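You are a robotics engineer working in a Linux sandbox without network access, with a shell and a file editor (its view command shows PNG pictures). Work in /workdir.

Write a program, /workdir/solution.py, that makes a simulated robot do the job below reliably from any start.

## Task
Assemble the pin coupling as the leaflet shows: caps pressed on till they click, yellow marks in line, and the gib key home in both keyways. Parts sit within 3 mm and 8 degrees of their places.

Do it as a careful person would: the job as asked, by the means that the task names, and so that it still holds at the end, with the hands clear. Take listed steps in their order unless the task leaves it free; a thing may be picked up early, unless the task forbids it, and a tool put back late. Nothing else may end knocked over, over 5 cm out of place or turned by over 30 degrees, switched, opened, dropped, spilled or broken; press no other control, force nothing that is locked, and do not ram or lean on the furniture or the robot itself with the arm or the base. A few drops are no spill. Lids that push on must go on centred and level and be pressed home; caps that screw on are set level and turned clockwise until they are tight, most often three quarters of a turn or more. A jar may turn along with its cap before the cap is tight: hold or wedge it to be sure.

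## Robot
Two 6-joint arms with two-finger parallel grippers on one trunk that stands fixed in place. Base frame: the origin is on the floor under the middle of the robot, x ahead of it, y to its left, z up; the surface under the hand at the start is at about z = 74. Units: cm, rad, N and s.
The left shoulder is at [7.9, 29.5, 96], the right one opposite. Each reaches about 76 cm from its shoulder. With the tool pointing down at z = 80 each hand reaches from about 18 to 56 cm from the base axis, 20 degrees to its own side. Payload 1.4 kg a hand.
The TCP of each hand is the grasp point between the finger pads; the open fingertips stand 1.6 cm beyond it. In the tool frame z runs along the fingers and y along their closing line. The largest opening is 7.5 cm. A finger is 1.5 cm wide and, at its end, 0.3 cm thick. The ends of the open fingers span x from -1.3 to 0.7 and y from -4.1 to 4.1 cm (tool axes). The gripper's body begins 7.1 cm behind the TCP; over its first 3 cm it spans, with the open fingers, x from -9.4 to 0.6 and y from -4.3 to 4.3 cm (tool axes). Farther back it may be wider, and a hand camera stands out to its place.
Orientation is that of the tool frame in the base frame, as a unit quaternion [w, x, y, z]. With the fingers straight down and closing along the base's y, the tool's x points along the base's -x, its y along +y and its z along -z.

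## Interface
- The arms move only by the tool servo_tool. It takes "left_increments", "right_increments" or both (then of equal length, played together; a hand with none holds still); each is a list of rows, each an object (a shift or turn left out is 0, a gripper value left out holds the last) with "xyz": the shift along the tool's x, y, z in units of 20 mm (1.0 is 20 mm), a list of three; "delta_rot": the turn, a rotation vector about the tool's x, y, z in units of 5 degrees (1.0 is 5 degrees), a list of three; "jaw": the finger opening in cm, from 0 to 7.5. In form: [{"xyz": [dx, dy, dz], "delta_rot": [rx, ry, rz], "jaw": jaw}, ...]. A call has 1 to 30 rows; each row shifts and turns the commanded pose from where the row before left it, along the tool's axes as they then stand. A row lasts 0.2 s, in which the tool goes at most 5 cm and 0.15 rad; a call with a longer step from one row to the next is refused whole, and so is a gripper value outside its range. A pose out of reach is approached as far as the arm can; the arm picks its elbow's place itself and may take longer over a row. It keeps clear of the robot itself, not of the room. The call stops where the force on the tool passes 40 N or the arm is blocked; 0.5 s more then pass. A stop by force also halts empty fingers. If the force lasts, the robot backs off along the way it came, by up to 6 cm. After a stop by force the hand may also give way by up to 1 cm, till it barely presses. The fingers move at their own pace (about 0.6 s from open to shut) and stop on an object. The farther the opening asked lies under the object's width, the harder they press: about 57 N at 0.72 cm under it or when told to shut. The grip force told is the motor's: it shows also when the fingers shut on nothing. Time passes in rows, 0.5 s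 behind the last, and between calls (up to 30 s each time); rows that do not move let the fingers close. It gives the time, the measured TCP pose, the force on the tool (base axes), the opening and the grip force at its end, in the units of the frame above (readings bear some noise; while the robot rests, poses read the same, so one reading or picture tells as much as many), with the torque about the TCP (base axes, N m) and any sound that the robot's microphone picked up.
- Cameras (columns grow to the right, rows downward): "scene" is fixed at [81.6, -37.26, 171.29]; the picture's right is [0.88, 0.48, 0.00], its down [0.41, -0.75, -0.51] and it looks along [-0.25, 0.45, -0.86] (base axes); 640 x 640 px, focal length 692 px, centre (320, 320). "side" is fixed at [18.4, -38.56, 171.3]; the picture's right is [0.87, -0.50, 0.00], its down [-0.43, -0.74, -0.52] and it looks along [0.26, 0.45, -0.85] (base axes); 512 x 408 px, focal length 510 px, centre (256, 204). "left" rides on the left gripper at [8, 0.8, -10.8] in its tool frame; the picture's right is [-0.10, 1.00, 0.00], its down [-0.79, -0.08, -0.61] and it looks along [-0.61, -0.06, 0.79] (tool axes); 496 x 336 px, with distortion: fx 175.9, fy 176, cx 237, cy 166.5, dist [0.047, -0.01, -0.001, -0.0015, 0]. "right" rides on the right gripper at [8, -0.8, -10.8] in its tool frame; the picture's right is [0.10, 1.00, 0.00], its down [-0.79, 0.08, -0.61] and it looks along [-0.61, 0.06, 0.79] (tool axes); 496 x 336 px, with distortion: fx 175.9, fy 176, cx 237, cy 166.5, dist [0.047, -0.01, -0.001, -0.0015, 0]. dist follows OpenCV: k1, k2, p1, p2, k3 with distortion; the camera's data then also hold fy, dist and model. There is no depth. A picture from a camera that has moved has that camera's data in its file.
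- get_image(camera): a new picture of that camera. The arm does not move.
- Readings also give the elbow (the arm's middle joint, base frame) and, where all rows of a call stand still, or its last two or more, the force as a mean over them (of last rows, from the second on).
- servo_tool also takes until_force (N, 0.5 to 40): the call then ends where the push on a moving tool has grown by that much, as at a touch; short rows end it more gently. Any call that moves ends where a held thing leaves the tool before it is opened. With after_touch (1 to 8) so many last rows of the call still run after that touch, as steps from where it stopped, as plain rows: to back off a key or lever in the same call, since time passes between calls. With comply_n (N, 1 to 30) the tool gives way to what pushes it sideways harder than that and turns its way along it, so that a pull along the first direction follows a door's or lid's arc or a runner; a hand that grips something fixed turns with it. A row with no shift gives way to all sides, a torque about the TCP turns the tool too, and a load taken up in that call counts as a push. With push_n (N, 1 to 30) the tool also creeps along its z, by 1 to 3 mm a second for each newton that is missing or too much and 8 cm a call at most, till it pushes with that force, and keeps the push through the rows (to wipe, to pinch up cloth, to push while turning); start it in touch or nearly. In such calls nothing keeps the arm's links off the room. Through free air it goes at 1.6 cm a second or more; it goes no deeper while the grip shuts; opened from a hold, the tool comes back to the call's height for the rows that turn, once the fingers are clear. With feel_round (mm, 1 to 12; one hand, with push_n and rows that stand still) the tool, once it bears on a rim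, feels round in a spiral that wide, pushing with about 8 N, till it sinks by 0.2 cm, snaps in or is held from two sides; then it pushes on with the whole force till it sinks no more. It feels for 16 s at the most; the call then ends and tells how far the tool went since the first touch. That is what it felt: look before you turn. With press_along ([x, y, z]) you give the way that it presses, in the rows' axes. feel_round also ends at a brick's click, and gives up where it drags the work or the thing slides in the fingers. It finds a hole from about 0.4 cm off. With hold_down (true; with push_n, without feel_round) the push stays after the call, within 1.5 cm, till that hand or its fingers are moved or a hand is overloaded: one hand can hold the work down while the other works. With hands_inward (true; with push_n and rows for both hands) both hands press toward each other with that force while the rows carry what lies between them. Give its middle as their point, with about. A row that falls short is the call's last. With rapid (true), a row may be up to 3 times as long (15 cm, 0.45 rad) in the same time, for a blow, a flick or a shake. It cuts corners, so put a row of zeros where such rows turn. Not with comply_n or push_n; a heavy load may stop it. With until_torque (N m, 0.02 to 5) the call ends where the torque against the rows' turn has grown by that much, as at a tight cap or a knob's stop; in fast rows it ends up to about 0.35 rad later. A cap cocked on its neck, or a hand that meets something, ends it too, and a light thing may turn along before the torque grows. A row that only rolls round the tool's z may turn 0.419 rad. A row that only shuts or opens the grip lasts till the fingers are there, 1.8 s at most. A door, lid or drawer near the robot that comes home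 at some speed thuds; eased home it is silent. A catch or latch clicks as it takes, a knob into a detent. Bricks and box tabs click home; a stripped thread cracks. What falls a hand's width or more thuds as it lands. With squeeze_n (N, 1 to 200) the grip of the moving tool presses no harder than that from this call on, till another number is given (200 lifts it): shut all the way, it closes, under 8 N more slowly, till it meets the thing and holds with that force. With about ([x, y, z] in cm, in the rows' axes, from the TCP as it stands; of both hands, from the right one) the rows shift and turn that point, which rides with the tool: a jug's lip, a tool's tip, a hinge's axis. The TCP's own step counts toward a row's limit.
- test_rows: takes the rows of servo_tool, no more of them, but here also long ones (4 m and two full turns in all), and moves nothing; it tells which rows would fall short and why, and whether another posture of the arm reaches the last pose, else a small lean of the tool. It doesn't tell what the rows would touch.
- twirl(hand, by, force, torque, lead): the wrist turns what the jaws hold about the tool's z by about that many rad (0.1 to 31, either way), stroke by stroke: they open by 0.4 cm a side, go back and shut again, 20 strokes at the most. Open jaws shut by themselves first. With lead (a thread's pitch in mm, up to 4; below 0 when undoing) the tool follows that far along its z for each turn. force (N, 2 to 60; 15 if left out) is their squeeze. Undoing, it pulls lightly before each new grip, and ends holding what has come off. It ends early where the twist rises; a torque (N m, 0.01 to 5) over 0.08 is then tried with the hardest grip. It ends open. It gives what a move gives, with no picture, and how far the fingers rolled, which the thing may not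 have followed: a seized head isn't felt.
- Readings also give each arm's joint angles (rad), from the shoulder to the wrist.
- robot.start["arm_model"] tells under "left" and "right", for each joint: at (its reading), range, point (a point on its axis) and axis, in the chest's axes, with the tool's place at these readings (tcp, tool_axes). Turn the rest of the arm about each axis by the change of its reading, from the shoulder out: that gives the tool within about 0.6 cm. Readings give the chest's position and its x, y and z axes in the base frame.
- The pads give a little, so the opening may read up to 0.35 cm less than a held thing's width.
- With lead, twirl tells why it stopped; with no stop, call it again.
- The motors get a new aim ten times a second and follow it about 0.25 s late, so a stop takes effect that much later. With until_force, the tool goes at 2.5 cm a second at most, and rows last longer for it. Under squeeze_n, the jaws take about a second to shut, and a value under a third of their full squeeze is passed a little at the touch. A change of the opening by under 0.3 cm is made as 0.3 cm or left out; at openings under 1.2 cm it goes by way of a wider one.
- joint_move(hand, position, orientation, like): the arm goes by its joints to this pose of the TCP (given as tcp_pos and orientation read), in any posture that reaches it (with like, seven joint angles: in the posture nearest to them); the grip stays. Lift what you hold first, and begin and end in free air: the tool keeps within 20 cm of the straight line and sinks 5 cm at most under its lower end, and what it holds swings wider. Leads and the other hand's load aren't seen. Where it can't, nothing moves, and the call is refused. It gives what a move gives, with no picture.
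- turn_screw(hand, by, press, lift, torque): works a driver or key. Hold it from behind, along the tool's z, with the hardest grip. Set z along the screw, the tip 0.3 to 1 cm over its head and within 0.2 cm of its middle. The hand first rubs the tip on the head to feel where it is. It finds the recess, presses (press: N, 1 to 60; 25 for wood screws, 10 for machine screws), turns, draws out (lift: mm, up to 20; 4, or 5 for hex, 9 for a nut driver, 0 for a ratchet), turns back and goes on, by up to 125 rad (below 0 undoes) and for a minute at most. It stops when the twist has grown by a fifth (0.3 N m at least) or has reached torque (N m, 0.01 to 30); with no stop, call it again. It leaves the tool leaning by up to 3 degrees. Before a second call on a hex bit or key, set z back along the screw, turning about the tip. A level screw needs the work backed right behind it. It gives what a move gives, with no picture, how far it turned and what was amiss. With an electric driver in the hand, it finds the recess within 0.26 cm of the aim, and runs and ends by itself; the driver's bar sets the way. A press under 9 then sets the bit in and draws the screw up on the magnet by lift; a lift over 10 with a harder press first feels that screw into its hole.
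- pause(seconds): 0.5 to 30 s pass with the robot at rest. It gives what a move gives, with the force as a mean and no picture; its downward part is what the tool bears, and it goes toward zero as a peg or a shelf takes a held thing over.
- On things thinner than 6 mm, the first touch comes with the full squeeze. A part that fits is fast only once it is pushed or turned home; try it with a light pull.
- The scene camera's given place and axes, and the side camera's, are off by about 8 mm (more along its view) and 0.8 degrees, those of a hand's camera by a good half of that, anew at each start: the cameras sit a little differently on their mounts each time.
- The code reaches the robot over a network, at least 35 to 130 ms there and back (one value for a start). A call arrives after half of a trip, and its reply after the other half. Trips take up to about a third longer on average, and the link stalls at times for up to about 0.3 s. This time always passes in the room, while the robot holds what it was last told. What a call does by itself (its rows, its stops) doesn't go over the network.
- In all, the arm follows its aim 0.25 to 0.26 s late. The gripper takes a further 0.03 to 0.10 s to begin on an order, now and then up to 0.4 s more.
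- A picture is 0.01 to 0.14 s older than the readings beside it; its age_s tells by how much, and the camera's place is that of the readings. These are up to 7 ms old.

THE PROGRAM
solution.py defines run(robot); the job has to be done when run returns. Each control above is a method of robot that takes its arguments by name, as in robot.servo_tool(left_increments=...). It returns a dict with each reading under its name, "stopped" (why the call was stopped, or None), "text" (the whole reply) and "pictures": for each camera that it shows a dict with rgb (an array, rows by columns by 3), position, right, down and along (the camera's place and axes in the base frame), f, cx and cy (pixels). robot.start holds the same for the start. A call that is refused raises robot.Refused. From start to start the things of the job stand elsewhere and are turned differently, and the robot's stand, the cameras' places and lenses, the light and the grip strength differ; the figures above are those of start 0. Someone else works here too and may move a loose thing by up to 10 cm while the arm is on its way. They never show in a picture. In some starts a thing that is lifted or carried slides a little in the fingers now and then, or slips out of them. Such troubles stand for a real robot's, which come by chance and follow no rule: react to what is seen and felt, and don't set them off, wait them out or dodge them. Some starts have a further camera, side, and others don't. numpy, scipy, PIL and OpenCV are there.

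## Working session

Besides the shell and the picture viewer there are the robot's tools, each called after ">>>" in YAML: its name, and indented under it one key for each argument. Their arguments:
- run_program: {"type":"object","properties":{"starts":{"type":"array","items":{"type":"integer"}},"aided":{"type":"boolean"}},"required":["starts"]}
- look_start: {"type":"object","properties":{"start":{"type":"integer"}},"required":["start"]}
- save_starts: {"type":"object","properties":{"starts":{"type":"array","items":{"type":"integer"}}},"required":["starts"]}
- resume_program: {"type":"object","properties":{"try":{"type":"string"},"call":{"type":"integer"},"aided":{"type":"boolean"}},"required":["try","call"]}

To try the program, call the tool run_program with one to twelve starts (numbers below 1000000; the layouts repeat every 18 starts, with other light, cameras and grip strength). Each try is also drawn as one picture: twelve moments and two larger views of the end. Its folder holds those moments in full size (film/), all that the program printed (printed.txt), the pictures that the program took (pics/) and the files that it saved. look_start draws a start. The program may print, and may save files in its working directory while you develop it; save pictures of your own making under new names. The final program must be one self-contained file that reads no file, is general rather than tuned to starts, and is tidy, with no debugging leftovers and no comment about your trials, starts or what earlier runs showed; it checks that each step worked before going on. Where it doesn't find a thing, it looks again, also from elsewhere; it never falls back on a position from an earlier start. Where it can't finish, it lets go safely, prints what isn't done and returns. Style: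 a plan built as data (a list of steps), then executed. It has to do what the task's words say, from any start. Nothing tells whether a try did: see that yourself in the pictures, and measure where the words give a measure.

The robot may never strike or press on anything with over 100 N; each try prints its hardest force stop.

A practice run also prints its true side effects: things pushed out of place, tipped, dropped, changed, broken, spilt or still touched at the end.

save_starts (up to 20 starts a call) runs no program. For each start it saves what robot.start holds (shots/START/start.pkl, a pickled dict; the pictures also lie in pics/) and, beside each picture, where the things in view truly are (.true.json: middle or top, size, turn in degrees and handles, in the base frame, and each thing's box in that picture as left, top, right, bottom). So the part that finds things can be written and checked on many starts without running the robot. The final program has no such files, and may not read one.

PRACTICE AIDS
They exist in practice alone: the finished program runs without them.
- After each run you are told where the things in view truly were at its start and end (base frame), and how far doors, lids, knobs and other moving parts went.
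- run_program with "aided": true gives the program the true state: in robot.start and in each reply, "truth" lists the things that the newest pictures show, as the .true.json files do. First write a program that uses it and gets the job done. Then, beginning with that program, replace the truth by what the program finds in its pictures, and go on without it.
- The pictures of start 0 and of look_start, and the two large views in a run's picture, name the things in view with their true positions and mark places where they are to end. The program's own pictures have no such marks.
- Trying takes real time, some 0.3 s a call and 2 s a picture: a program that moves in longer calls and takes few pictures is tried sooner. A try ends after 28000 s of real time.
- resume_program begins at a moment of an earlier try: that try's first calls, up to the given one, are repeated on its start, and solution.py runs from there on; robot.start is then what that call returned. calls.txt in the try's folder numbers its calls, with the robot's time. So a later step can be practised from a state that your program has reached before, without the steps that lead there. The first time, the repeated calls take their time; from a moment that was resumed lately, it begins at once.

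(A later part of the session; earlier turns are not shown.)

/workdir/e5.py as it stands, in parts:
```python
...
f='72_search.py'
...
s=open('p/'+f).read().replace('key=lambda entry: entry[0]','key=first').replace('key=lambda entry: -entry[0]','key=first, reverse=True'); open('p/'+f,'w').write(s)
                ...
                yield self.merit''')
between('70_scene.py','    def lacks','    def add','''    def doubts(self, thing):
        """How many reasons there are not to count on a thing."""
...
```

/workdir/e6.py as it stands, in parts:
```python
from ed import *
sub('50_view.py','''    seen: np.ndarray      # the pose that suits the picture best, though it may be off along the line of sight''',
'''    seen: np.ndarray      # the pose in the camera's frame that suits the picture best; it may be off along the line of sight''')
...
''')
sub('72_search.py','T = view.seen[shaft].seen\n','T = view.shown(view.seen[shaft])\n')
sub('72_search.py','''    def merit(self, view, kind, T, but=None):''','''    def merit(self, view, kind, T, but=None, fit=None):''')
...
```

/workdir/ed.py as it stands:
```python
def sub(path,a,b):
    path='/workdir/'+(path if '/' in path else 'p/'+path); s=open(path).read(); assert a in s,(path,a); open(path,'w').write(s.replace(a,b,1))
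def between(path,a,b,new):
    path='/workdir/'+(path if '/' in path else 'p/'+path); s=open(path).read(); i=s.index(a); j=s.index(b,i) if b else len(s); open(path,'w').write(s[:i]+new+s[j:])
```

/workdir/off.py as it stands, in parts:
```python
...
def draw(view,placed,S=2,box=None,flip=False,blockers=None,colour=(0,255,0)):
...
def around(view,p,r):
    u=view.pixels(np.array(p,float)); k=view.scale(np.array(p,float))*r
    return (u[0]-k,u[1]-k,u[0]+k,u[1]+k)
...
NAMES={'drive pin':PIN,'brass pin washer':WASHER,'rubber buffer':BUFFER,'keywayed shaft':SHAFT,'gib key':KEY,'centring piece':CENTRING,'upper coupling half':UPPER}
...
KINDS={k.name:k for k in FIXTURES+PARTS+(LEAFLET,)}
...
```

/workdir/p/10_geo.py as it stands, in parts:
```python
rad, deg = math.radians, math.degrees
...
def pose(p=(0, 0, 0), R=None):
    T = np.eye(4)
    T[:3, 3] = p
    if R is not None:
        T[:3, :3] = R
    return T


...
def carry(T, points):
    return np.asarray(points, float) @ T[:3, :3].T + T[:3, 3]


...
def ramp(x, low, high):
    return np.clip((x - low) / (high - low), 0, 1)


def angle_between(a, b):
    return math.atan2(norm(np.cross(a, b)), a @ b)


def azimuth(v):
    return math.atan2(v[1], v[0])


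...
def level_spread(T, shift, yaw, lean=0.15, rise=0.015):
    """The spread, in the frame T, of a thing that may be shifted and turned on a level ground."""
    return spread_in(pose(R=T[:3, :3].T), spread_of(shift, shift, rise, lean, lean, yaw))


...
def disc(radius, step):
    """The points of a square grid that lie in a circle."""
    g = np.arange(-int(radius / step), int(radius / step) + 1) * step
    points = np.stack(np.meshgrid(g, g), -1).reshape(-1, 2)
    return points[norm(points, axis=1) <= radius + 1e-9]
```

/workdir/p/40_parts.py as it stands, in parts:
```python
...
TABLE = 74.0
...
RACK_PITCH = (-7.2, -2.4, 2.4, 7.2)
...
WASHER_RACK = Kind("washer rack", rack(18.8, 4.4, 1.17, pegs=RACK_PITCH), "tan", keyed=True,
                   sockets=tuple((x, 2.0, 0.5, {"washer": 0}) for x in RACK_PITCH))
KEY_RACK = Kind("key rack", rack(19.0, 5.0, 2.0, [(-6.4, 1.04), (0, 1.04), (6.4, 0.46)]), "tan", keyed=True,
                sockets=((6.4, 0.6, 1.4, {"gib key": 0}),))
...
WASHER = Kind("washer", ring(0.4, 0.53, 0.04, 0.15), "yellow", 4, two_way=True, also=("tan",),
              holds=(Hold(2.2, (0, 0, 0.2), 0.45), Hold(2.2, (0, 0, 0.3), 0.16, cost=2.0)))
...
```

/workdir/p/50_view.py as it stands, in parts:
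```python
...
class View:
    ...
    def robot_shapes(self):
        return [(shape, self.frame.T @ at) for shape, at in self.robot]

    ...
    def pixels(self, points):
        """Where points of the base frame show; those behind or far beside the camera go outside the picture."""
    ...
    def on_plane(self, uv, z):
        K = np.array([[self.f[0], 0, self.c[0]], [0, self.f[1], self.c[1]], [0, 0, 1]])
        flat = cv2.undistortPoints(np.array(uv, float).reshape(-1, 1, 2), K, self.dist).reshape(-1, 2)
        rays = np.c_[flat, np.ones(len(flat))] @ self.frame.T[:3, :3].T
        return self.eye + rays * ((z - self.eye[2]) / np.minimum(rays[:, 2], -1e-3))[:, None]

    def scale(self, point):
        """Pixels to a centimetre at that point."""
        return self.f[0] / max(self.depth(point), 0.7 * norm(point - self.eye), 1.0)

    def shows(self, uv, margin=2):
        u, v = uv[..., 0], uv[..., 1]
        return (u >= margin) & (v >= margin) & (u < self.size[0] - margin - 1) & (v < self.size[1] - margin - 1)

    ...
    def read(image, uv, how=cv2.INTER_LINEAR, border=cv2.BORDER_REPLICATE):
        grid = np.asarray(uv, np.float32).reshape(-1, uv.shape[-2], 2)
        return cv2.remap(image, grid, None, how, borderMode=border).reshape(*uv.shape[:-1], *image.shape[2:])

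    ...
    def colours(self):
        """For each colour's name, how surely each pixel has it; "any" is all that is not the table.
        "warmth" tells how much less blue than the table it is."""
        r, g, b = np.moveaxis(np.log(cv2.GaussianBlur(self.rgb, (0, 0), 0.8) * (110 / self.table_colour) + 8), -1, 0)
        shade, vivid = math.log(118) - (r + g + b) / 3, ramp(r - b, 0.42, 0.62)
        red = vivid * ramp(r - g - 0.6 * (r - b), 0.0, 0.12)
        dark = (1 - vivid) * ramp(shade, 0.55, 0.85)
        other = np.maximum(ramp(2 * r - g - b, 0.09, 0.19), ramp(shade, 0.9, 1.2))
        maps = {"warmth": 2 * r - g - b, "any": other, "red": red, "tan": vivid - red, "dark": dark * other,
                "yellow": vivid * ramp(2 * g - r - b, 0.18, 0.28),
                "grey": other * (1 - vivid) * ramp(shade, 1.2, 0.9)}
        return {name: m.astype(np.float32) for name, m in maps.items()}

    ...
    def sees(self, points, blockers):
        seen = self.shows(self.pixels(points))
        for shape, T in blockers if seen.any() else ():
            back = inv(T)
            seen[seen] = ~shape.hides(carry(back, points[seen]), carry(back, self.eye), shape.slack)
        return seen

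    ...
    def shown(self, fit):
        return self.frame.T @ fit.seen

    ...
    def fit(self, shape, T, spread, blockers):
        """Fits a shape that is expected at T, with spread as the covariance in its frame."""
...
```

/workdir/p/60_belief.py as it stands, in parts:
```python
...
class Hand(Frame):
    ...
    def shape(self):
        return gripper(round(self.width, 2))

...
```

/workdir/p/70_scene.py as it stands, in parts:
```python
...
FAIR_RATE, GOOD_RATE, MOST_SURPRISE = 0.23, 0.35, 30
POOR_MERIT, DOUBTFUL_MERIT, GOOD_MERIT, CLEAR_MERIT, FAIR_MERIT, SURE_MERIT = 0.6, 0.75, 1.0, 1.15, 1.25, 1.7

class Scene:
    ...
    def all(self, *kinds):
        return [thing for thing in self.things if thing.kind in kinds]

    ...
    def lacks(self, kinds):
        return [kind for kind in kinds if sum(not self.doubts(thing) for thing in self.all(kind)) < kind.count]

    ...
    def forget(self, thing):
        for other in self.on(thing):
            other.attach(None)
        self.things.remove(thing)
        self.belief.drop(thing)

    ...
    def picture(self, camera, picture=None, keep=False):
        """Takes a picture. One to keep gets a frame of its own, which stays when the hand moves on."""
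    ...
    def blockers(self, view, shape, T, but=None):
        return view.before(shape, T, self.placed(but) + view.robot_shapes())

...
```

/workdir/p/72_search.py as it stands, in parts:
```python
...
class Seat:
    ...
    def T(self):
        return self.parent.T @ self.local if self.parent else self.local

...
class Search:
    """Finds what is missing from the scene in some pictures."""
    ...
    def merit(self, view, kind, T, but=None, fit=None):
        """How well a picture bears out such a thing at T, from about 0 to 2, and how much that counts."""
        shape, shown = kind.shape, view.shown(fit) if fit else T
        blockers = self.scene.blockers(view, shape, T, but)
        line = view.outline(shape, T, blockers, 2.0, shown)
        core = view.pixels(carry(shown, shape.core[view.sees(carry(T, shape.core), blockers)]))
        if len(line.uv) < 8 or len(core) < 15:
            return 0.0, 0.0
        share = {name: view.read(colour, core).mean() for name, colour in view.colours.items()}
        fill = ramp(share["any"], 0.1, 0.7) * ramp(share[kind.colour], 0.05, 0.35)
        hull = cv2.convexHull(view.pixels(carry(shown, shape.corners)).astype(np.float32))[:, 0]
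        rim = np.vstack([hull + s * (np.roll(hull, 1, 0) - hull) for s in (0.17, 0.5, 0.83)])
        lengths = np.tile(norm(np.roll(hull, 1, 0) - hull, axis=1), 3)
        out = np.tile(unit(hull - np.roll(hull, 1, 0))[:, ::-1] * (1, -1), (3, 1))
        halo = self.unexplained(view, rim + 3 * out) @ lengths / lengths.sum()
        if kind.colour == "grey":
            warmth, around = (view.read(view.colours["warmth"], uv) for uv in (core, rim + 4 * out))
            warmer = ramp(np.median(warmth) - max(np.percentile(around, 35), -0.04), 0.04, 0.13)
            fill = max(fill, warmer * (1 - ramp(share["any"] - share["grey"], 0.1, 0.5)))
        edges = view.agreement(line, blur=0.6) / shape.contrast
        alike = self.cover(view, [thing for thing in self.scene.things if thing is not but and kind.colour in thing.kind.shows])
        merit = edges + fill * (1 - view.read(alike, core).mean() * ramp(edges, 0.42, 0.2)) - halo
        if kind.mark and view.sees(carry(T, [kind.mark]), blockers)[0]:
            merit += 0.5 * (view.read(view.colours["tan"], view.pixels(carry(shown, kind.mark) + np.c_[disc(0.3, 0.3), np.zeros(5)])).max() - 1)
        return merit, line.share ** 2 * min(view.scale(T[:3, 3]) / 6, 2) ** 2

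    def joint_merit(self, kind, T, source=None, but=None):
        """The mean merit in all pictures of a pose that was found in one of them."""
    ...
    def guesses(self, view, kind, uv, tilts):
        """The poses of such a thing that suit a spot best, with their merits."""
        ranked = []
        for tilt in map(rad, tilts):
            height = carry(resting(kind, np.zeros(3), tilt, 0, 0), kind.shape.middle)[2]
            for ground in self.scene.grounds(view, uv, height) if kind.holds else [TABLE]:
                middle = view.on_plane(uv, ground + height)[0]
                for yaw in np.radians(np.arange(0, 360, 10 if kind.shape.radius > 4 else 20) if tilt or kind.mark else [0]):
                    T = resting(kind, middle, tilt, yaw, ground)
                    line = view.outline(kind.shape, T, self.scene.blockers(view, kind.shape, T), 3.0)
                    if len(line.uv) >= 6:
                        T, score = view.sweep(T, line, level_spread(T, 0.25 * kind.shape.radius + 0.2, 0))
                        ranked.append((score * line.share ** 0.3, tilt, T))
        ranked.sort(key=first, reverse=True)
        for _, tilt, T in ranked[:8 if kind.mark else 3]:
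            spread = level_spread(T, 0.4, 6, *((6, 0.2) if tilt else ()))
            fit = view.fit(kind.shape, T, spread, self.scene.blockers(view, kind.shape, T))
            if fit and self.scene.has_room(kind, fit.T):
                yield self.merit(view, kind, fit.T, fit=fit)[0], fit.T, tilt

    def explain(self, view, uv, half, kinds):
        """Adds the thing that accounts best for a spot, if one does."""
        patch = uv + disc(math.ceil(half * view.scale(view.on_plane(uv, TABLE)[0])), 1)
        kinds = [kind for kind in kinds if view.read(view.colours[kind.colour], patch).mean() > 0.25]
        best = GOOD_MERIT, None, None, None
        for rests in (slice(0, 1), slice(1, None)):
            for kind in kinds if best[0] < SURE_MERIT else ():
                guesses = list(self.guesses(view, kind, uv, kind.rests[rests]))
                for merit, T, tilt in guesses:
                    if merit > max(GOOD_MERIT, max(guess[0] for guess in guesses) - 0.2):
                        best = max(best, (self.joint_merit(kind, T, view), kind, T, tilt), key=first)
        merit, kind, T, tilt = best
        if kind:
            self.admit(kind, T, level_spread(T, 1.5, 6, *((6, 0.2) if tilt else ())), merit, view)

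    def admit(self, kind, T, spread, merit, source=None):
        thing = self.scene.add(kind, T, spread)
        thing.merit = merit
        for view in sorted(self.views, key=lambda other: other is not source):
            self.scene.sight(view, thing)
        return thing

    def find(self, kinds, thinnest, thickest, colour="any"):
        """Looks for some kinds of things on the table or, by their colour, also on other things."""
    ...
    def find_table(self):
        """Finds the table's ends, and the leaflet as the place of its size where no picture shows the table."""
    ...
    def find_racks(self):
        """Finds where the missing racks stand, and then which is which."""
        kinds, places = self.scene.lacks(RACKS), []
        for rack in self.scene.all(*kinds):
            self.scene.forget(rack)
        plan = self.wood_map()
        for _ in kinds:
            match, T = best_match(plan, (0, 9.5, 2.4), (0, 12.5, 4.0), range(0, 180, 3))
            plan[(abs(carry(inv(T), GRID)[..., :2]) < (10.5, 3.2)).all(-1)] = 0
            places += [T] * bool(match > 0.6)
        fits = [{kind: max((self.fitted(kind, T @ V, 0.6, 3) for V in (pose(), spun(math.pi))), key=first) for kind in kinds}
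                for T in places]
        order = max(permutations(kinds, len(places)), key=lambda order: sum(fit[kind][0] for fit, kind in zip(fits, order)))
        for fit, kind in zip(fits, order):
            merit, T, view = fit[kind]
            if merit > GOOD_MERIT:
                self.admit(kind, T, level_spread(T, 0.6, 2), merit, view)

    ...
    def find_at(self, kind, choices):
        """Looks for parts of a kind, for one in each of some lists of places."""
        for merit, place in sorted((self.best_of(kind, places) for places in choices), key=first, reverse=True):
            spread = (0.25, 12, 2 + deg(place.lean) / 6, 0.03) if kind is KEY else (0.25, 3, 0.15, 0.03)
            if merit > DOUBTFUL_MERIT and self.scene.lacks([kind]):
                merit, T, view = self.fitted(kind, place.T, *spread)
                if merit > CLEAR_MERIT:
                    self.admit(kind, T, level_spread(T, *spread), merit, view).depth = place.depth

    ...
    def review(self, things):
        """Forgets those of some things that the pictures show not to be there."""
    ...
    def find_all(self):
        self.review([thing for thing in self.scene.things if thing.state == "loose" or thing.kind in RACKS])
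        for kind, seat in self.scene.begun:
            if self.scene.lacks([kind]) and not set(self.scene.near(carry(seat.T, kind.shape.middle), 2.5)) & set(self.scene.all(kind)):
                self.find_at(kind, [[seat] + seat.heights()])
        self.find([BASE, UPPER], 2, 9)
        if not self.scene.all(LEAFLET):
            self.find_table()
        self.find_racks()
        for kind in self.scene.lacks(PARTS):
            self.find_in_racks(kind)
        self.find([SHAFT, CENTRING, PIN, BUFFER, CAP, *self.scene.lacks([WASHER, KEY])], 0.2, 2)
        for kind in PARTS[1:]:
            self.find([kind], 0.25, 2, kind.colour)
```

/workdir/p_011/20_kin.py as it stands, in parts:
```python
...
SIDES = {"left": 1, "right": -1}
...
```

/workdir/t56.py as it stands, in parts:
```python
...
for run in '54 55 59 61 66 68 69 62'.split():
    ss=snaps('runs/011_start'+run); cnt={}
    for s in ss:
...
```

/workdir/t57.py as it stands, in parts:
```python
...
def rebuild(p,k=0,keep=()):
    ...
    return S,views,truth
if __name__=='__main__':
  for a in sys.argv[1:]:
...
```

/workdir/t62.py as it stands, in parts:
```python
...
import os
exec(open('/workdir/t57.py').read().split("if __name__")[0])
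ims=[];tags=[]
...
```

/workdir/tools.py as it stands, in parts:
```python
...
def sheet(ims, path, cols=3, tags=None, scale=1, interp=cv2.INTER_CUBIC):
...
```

View /workdir/v/a.png

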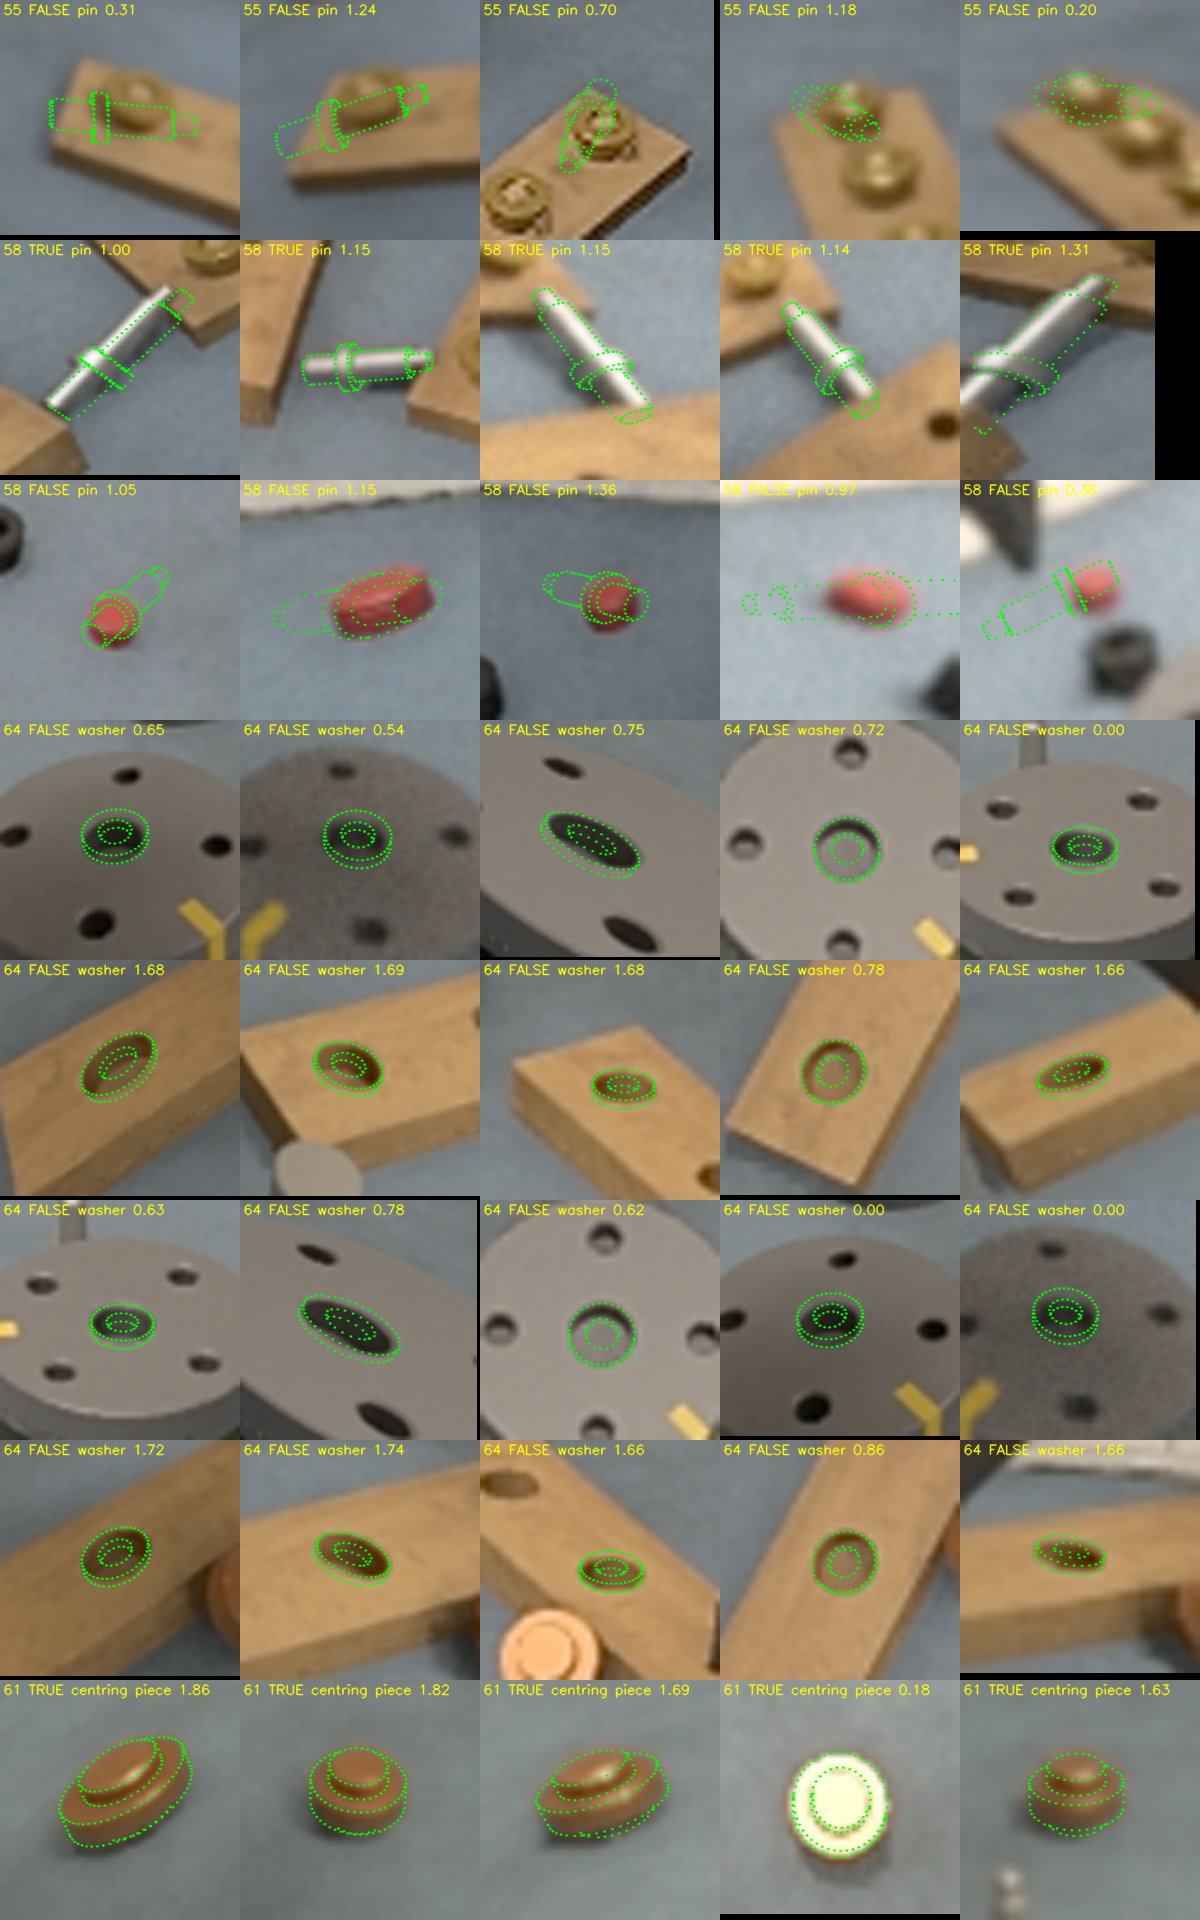

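View /workdir/v/b.png

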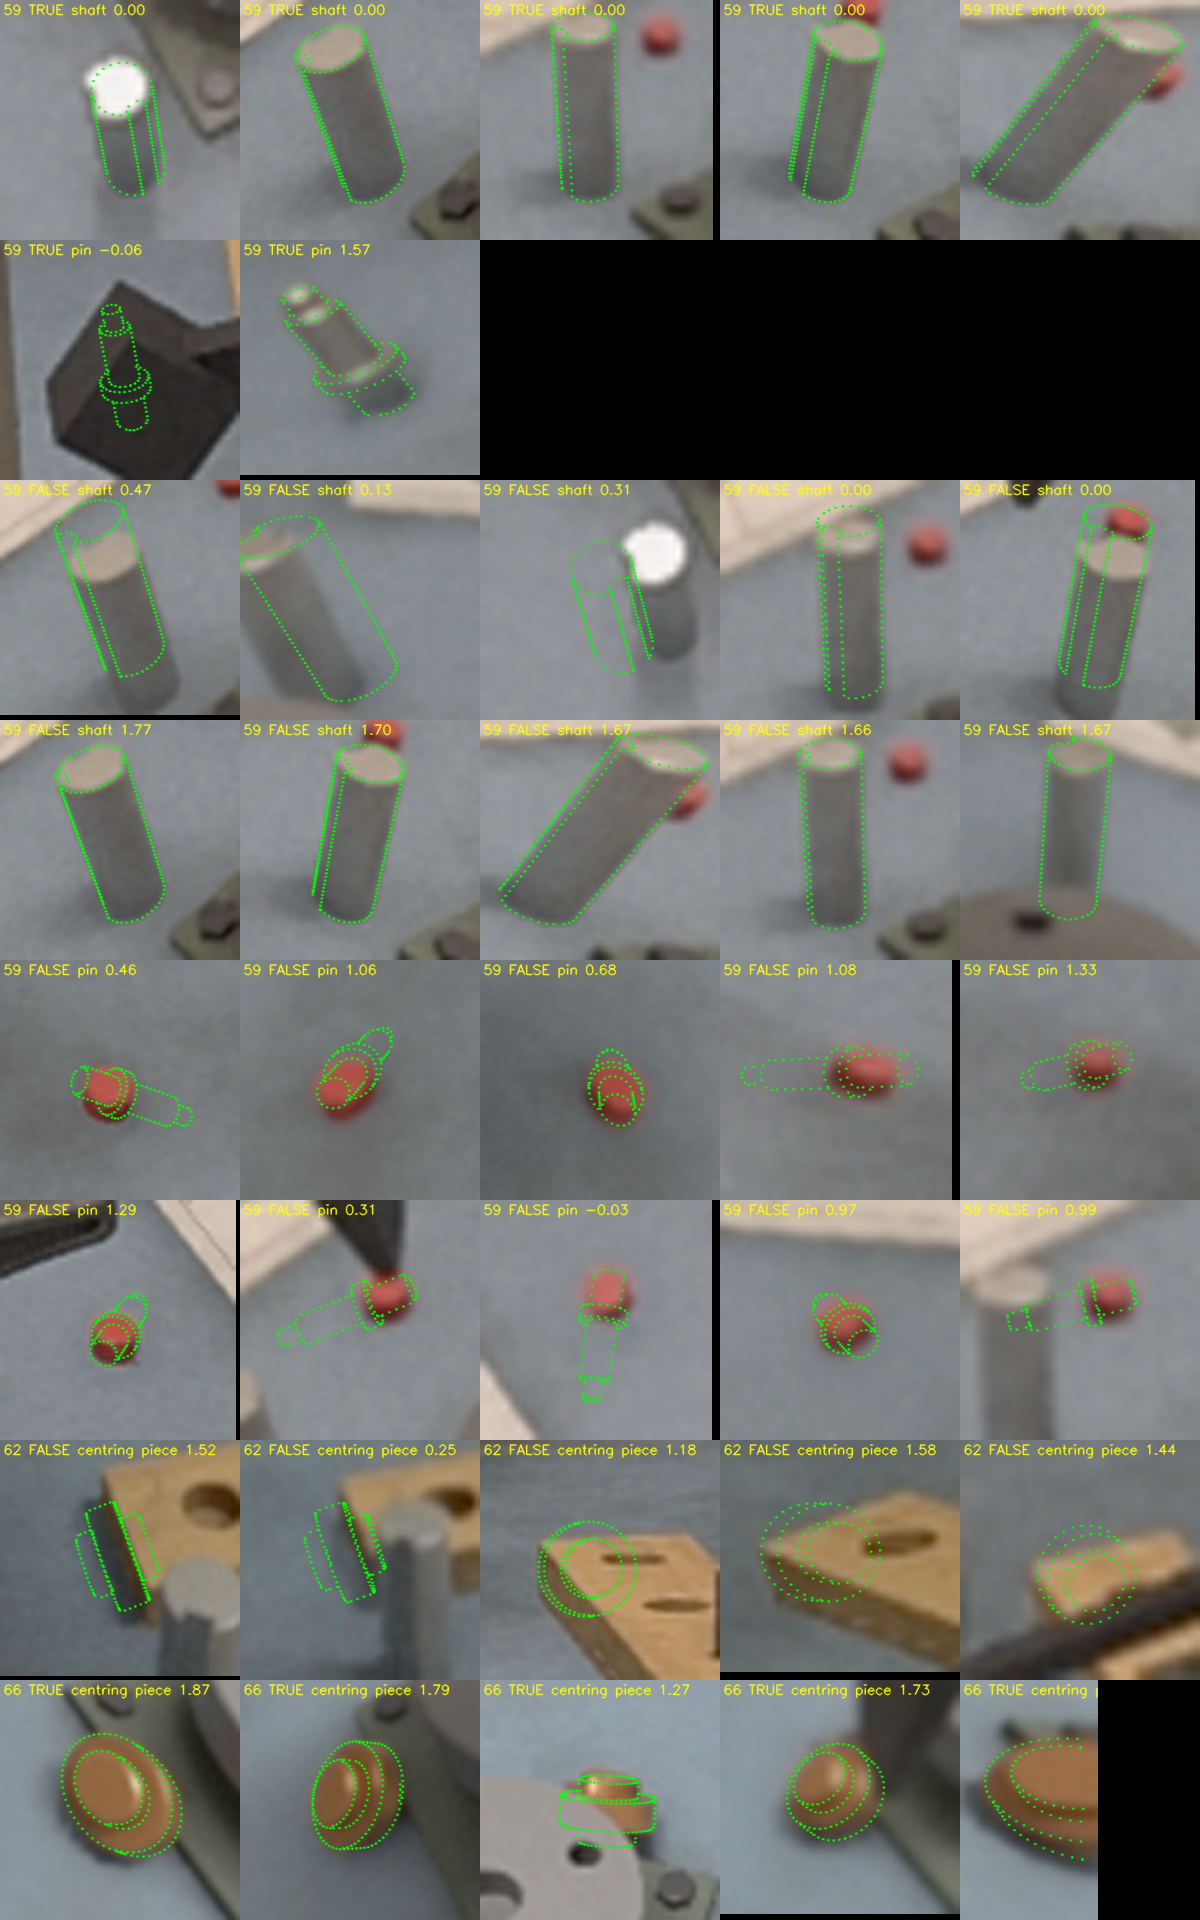

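```bash
cd /workdir && cat > t63.py <<'E'
exec(open('/workdir/t57.py').read().split("if __name__")[0])
ims=[];tags=[]
for run in sys.argv[1:]:
    S,views,truth=rebuild('runs/011_start'+run,0); se=Search(S,views); se.find_table(); se.find_racks()
    wr,kr=S.all(WASHER_RACK)[0],S.all(KEY_RACK)[0]; out=[]
    for v in sorted(views,key=lambda v:-se.merit(v,WASHER_RACK,wr.T,wr)[1])[:4]:
        r,g,b=np.moveaxis(np.log(cv2.GaussianBlur(v.rgb,(0,0),.8)*(110/v.table_colour)+8),-1,0); F=np.dstack([r-b,2*g-r-b,(g-b)/np.maximum(r-b,.05)]).astype(np.float32)
        def m(T,pts):
            uv=v.pixels(carry(T,pts)); ok=v.shows(uv)&v.sees(carry(T,pts),v.robot_shapes())
            return ' '.join(f'{x:.2f}' for x in np.median(v.read(F,uv[ok]),0)) if ok.sum()>3 else '-'
        a=np.linspace(0,6.28,12); ring=np.c_[np.cos(a),np.sin(a),0*a]
        Tw=v.shown(v.seen[wr]) if wr in v.seen else wr.T; Tk=v.shown(v.seen[kr]) if kr in v.seen else kr.T
        ms=[se.merit(v,WASHER,f.T,None,f) for x in RACK_PITCH for T in [wr.T@pose((x,0,2))] for f in [v.fit(WASHER.shape,T,level_spread(T,.25,3,.15,.03),S.blockers(v,WASHER.shape,T))] if f]
        print(run,v.snap['camera'][:2],'wash',m(Tw,np.vstack([ring*.8+(x,0,2.4) for x in RACK_PITCH])),'| wood',m(Tw,np.vstack([ring*.3+(x,0,1.17) for x in (-4.8,0,4.8)])),'| hole',m(Tk,np.vstack([ring*.6+(x,0,2) for x in (-6.4,0)])),'| merit',np.round([x[0] for x in ms],1))
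        if len(ims)%2 or len(ims)<2*sys.argv[1:].index(run)+1: ims.append(draw(v,[],300,around(v,wr.middle,7),flip=v.snap['camera'] in SIDES)); tags.append(run)
sheet(ims,'/workdir/v/a.png',6,tags)
E
python3 t63.py 64 59 69 54 57 62
```

```text
64 le wash 1.17 0.40 0.67 | wood 0.96 0.14 0.57 | hole 1.18 0.25 0.61 | merit [1.5 1.5 1.4 1.4]
64 le wash 1.15 0.40 0.67 | wood 0.92 0.14 0.57 | hole 1.26 0.29 0.61 | merit [1.4 1.5 1.6 1.6]
64 ri wash 1.05 0.32 0.65 | wood 1.09 0.33 0.65 | hole 1.01 0.15 0.57 | merit [1.2 1.2 1.2 1.4]
64 ri wash 0.88 0.21 0.61 | wood 1.13 0.30 0.63 | hole 0.92 0.14 0.58 | merit [0.7 1.2 1.2 1.1]
59 le wash 1.15 0.40 0.67 | wood 0.93 0.12 0.56 | hole 0.96 0.17 0.59 | merit [1.5 1.6 1.6 1.6]
59 le wash 1.12 0.39 0.68 | wood 0.90 0.15 0.58 | hole 1.00 0.18 0.59 | merit [1.5 1.5 1.6 1.5]
59 ri wash 1.03 0.28 0.64 | wood 1.09 0.32 0.65 | hole 0.93 0.15 0.58 | merit [1.3 1.2 1.2 1.2]
59 si wash 0.40 0.16 0.69 | wood 0.79 0.11 0.57 | hole 0.78 0.10 0.57 | merit [0.8 0.8 0.8 1.9]
69 le wash 1.11 0.38 0.67 | wood 0.92 0.14 0.58 | hole 1.06 0.21 0.60 | merit [1.4 1.4 1.3 1.4]
69 le wash 1.15 0.37 0.66 | wood 0.93 0.16 0.58 | hole 1.08 0.23 0.61 | merit [1.4 1.4 1.4 1.3]
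69 sc wash 1.17 0.39 0.67 | wood 1.12 0.34 0.66 | hole 1.09 0.20 0.59 | merit [1.4 1.3 1.3 1.3]
69 si wash 0.96 0.28 0.64 | wood 1.16 0.34 0.64 | hole 0.99 0.16 0.58 | merit [1.  1.1 1.1 1.3]
54 le wash 1.12 0.40 0.68 | wood 0.91 0.17 0.60 | hole 1.15 0.26 0.61 | merit [1.6 1.5 1.4 1.4]
54 sc wash 1.05 0.31 0.65 | wood 1.12 0.36 0.66 | hole 1.03 0.18 0.59 | merit [1.3 1.2 1.2 1.3]
54 le wash 1.07 0.35 0.66 | wood 0.90 0.16 0.59 | hole 1.10 0.25 0.61 | merit [1.4 1.3 1.4 1.5]
54 si wash 1.11 0.33 0.65 | wood 0.93 0.17 0.59 | hole 1.14 0.23 0.60 | merit [1.4 1.4 1.5 1.4]
57 le wash 1.13 0.37 0.67 | wood 0.94 0.16 0.59 | hole 1.16 0.26 0.61 | merit [1.3 1.4 1.5 1.4]
57 le wash 1.04 0.30 0.64 | wood 0.93 0.15 0.58 | hole 1.21 0.26 0.61 | merit [1.4 1.4 1.3 1.4]
57 ri wash 1.07 0.31 0.64 | wood 1.13 0.34 0.65 | hole 1.10 0.20 0.59 | merit [1.3 1.2 1.3 1.3]
57 le wash 1.13 0.46 0.70 | wood 0.86 0.12 0.57 | hole 1.26 0.24 0.60 | merit [1.8 1.8 1.9 1.9]
62 le wash 1.15 0.41 0.68 | wood 0.90 0.13 0.57 | hole 1.10 0.19 0.59 | merit [1.5 1.6 1.6 1.6]
62 sc wash 1.06 0.31 0.66 | wood 1.46 0.51 0.69 | hole 1.07 0.19 0.59 | merit [1.3 1.3 1.3 0.7]
62 le wash 1.12 0.37 0.67 | wood 0.90 0.14 0.58 | hole 1.08 0.22 0.60 | merit [1.4 1.5 1.4 1.4]
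62 ri wash 1.17 0.39 0.67 | wood 1.15 0.37 0.66 | hole 1.14 0.23 0.60 | merit [1.4 1.4 1.4 1. ]
```

View /workdir/v/a.png

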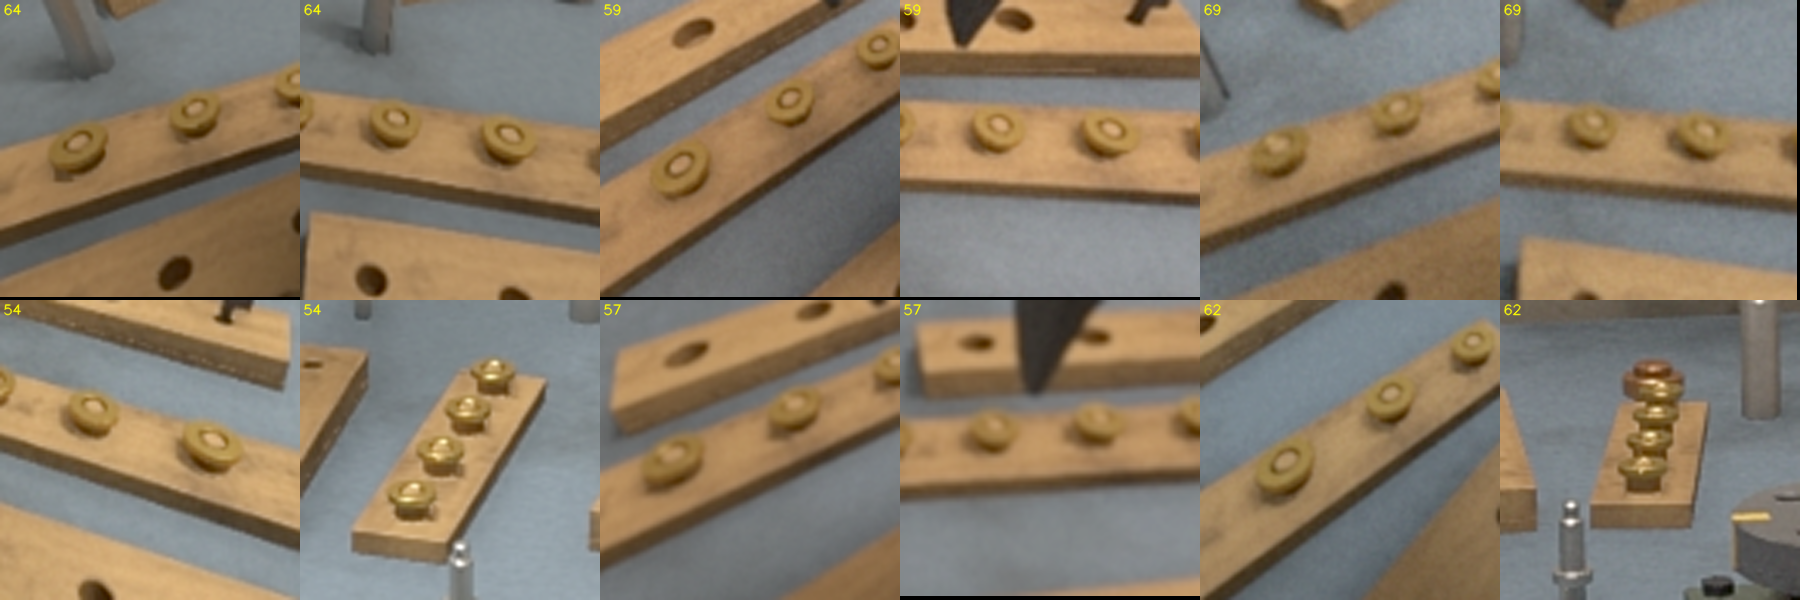

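```bash
cd /workdir && cat > e7.py <<'E'
from ed import *
between('50_view.py','''        shade, vivid = math.log(118)''','''        dark = (1 - vivid)''','''        shade, hue = math.log(118) - (r + g + b) / 3, (g - b) / np.maximum(r - b, 0.3)
        glare = (self.rgb[..., 0] > 250) * ramp(self.rgb[..., 0] - self.rgb[..., 2], 20, 40)
        vivid = np.maximum(ramp(r - b, 0.42, 0.62), glare)
        red = vivid * ramp(r - g - 0.6 * (r - b), 0.0, 0.12)
''')
between('50_view.py','''        maps = {"warmth"''','''        return {name: m''','''        maps = {"warmth": 2 * r - g - b, "any": other, "red": red, "tan": vivid - red, "dark": dark * other,
                "yellow": vivid * ramp(hue, 0.61, 0.645), "grey": other * (1 - vivid) * ramp(shade, 1.2, 0.9)}
''')
sub('72_search.py','''            fill = max(fill, warmer * (1 - ramp(share["any"] - share["grey"], 0.1, 0.5)))
''','''            fill = max(fill, warmer * ramp(share["any"] - share["grey"], 0.5, 0.1)) * ramp(3 * share["red"] + share["tan"], 0.7, 0.3)
''')
between('72_search.py','''    def explain(self''','''    def admit(''','''    def best_guess(self, view, kind, uv, tilts):
        """The pose for a spot that all pictures bear out best: their merit, the kind, the pose and the picture."""
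        guesses = list(self.guesses(view, kind, uv, tilts))
        least = max([DOUBTFUL_MERIT] + [merit - 0.2 for merit, _ in guesses])
        return max([(self.joint_merit(kind, T, view), kind, T, view) for merit, T in guesses if merit > least], key=first, default=NOTHING)

    def explain(self, view, uv, half, kinds):
        """Adds the thing that accounts best for a spot, if one does. Unless that is sure, other pictures get a say."""
        patch = uv + disc(math.ceil(half * view.scale(view.on_plane(uv, TABLE)[0])), 1)
        kinds = [kind for kind in kinds if view.read(view.colours[kind.colour], patch).mean() > 0.25]
        best = NOTHING
        for rests in (slice(0, 1), slice(1, None)):
            if best[0] < SURE_MERIT:
                best = max([best] + [self.best_guess(view, kind, uv, kind.rests[rests]) for kind in kinds], key=first)
        merit, kind, T, _ = best
        if DOUBTFUL_MERIT < merit < SURE_MERIT:
            for other in sorted(set(self.views) - {view}, key=lambda other: self.merit(other, kind, T)[1])[-2:]:
                uv = other.pixels(carry(T, kind.shape.middle))
                best = max([best] + [self.best_guess(other, kind, uv, [tilt]) for tilt in kind.rests], key=first)
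        merit, kind, T, view = best
        if merit > LEAST_MERIT:
            self.admit(kind, T, level_spread(T, 1.5, 6, *(() if T[2, 2] > 0.99 else (6, 0.2))), merit, view)

''')
sub('72_search.py','yield self.merit(view, kind, fit.T, fit=fit)[0], fit.T, tilt','yield self.merit(view, kind, fit.T, fit=fit)[0], fit.T')
sub('72_search.py','''TURNS = ''','''NOTHING = 0.0, None, None, None
TURNS = ''')
sub('70_scene.py','POOR_MERIT, DOUBTFUL_MERIT, GOOD_MERIT, CLEAR_MERIT, FAIR_MERIT, SURE_MERIT = 0.6, 0.75, 1.0, 1.15, 1.25, 1.7',
 'POOR_MERIT, DOUBTFUL_MERIT, LEAST_MERIT, GOOD_MERIT = 0.6, 0.75, 0.9, 1.0\nCLEAR_MERIT, FAIR_MERIT, SURE_MERIT = 1.15, 1.25, 1.7')
sub('72_search.py','''            self.find([kind], 0.25, 2, kind.colour)''','''            self.find([kind], 0.25, 2, kind.colour)
        for thing in [thing for thing in self.scene.things if thing.state == "loose" and thing.merit < FAIR_MERIT]:
            if not self.scene.lacks([thing.kind]):
                self.scene.forget(thing)
            else:
                self.review([thing])''')
sub('72_search.py','''                if merit > CLEAR_MERIT:
                    self.admit(kind, T, level_spread(T, *spread)''','''                if merit > GOOD_MERIT:
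                    self.admit(kind, T, level_spread(T, *spread)''')
E
python3 e7.py; sed -i 's/sorted(set(self.views) - {view}, key/sorted((other for other in self.views if other is not view), key/' p/72_search.py
(timeout 560 python3 t57.py 011_start{54,55,57,58,61,62} > /tmp/d1.txt 2>&1 &) ; timeout 560 python3 t57.py 011_start{59,60,64,66,68,69}; sleep 10; cat /tmp/d1.txt
```

```text
011_start59 12 60 s worst 0.18 lack {'pin': 1, 'gib key': 1} ['no gib key', 'miss pin [20.47 20.83 76.2 ] tilt 0'] low [('pin', 1.19), ('pin', 1.15)]
011_start60 12 46 s worst 0.26 lack {'gib key': 1} ['no gib key'] low [('pin', 1.19)]
011_start64 12 20 s worst 0.59 lack {'washer': -1} ['yaw gib key -6'] low [('washer', 1.14), ('washer', 0.93), ('washer', 0.97)]
011_start66 12 19 s worst 0.70 lack {'gib key': 1} ['tilt centring piece 0 vs 43', 'no gib key'] low [('pin', 1.3)]
011_start68 12 11 s worst 0.18 lack {} [] low []
011_start69 12 49 s worst 0.52 lack {} ['yaw gib key -15'] low [('washer', 1.29), ('gib key', 1.27), ('pin', 1.07)]
011_start54 12 12 s worst 0.56 lack {} [] low []
011_start55 12 31 s worst 0.26 lack {} ['yaw gib key 6'] low [('pin', 1.24), ('pin', 1.08)]
011_start57 12 13 s worst 0.22 lack {} ['yaw gib key 7'] low []
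011_start58 12 35 s worst 0.75 lack {'pin': -1} ['tilt pin 102 vs 75'] low [('pin', 1.09), ('pin', 0.97)]
011_start61 12 23 s worst 0.44 lack {} ['tilt centring piece 34 vs 0', 'yaw gib key -6'] low [('gib key', 1.24)]
011_start62 12 20 s worst 0.27 lack {} ['yaw gib key -26'] low []
```

```bash
cd /workdir && cat > t64.py <<'E'
exec(open('/workdir/t57.py').read().split("if __name__")[0])
K=KINDS[sys.argv[1]]; bg=Search.best_guess; ad=Search.admit
def best_guess(s,view,kind,uv,tilts):
    r=bg(s,view,kind,uv,tilts)
    if kind is K and r[1]: print('  guess',view.snap['camera'],view.snap['n'],tilts,'->',round(r[0],2),carry(r[2],K.shape.middle),round(deg(angle_between(r[2][:3,2],Z))),round(deg(azimuth(r[2][:3,2]))))
    return r
def admit(s,kind,T,spread,merit,source=None):
    t=ad(s,kind,T,spread,merit,source)
    if kind is K: print('ADMIT',round(merit,2),t.middle,round(deg(angle_between(t.T[:3,2],Z))),[(v.snap['n'],round(float(m),1),round(float(w),1)) for v in s.views for m,w in [s.merit(v,kind,t.T,t,v.seen.get(t))] if w>.1])
    return t
Search.best_guess=best_guess; Search.admit=admit
for run in sys.argv[2:]:
    S,views,truth=rebuild('runs/011_start'+run,0); print(run,[(t['centre'],t['tilt']) for t in truth if NAMES.get(t['name']) is K]); Search(S,views).find_all()
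E
(python3 t64.py washer 64 > /tmp/d1.txt &) ; python3 t64.py 'centring piece' 61 66; cat /tmp/d1.txt
```

```text
61 [([66.5, 24.7, 75.1], 0)]
  guess left 5 (0,) -> 1.65 [65.83 23.96 75.1 ] 0 -137
  guess left 5 (43, 90) -> 1.66 [65.35 23.92 75.41] 38 -135
  guess left 9 [0] -> 1.66 [65.97 24.06 75.1 ] 0 -109
  guess left 9 [43] -> 1.68 [65.61 24.16 75.41] 39 -178
  guess left 9 [90] -> 1.24 [66.35 23.97 75.56] 95 172
  guess left 7 [0] -> 1.66 [65.97 23.93 75.1 ] 0 -156
  guess left 7 [43] -> 1.71 [65.72 23.83 75.31] 40 -161
  guess left 7 [90] -> 1.5 [65.63 23.81 75.35] 92 0
ADMIT 1.71 [66.13 24.02 74.93] 34 [(25, 1.1, 0.6), (5, 1.8, 0.6), (7, 1.9, 1.3), (9, 1.9, 0.8), (11, 1.8, 0.4), (15, 1.8, 0.3)]
66 [([52.7, 11.3, 75.4], 43)]
  guess scene 23 (0,) -> 1.71 [52.68 11.18 75.1 ] 0 152
ADMIT 1.71 [52.71 11.25 75.1 ] 0 [(23, 1.5, 0.3), (2, 1.7, 1.3), (4, 1.7, 0.4), (6, 1.7, 1.9), (10, 1.7, 0.3)]
64 [([45.5, 36.8, 76.2], 0), ([45.3, 32.0, 76.2], 0), ([45.1, 27.2, 76.2], 0), ([44.9, 22.4, 76.2], 0)]
ADMIT 1.51 [45.22 21.89 76.27] 0 [(25, 1.9, 0.8), (5, 1.4, 1.1), (11, 1.6, 1.4), (13, 1.2, 0.8), (15, 1.1, 0.5)]
ADMIT 1.3 [45.44 26.8  76.24] 0 [(24, 0.3, 0.9), (25, 2.0, 0.9), (5, 1.4, 1.2), (11, 1.6, 1.3), (13, 1.1, 0.7), (15, 1.2, 0.5)]
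ADMIT 1.15 [45.72 31.62 76.22] 0 [(24, 0.1, 0.8), (5, 1.5, 1.4), (11, 1.4, 1.2), (13, 1.2, 0.6), (15, 1.2, 0.4)]
  guess scene 24 (0,) -> 1.17 [46.9  -2.23 79.4 ] 0 99
  guess right 13 [0] -> 1.11 [46.57 -1.65 79.4 ] 0 159
  guess right 17 [0] -> 1.16 [46.38 -1.76 79.4 ] 0 -178
ADMIT 1.17 [50.96 -1.6  79.38] 0 [(24, 0.6, 1.2), (25, 0.6, 0.8), (3, 0.6, 1.6), (7, 0.5, 2.0), (13, 0.5, 1.5), (17, 0.5, 2.2)]
  guess side 25 (0,) -> 1.01 [46.92 -1.47 79.4 ] 0 -34
  guess left 3 [0] -> 1.04 [46.41 -0.61 79.4 ] 0 164
  guess right 17 [0] -> 1.16 [46.35 -1.74 79.4 ] 0 -149
ADMIT 1.16 [50.97 -1.74 79.39] 0 [(24, 0.6, 1.2), (17, 0.5, 2.2)]
  guess left 3 (0,) -> 1.03 [46.36 -0.57 79.4 ] 0 130
  guess right 17 [0] -> 1.17 [46.38 -1.69 79.4 ] 0 -102
  guess right 13 [0] -> 1.09 [46.64 -1.58 79.4 ] 0 96
ADMIT 1.17 [46.93 -1.51 79.4 ] 0 [(24, 1.4, 1.2), (25, 1.1, 0.8), (3, 0.8, 2.0), (5, 1.3, 0.7), (7, 0.5, 0.9), (13, 0.8, 1.9), (15, 1.2, 0.7), (17, 0.9, 2.3)]
  guess left 5 (0,) -> 0.99 [45.97 36.45 76.2 ] 0 -147
  guess left 11 [0] -> 1.0 [46.07 36.41 76.2 ] 0 -18
ADMIT 1.0 [45.45 36.22 76.2 ] 0 [(24, -0.5, 0.6), (5, 1.5, 1.6), (11, 1.2, 1.1), (13, 1.1, 0.5), (15, 0.5, 0.4)]
```

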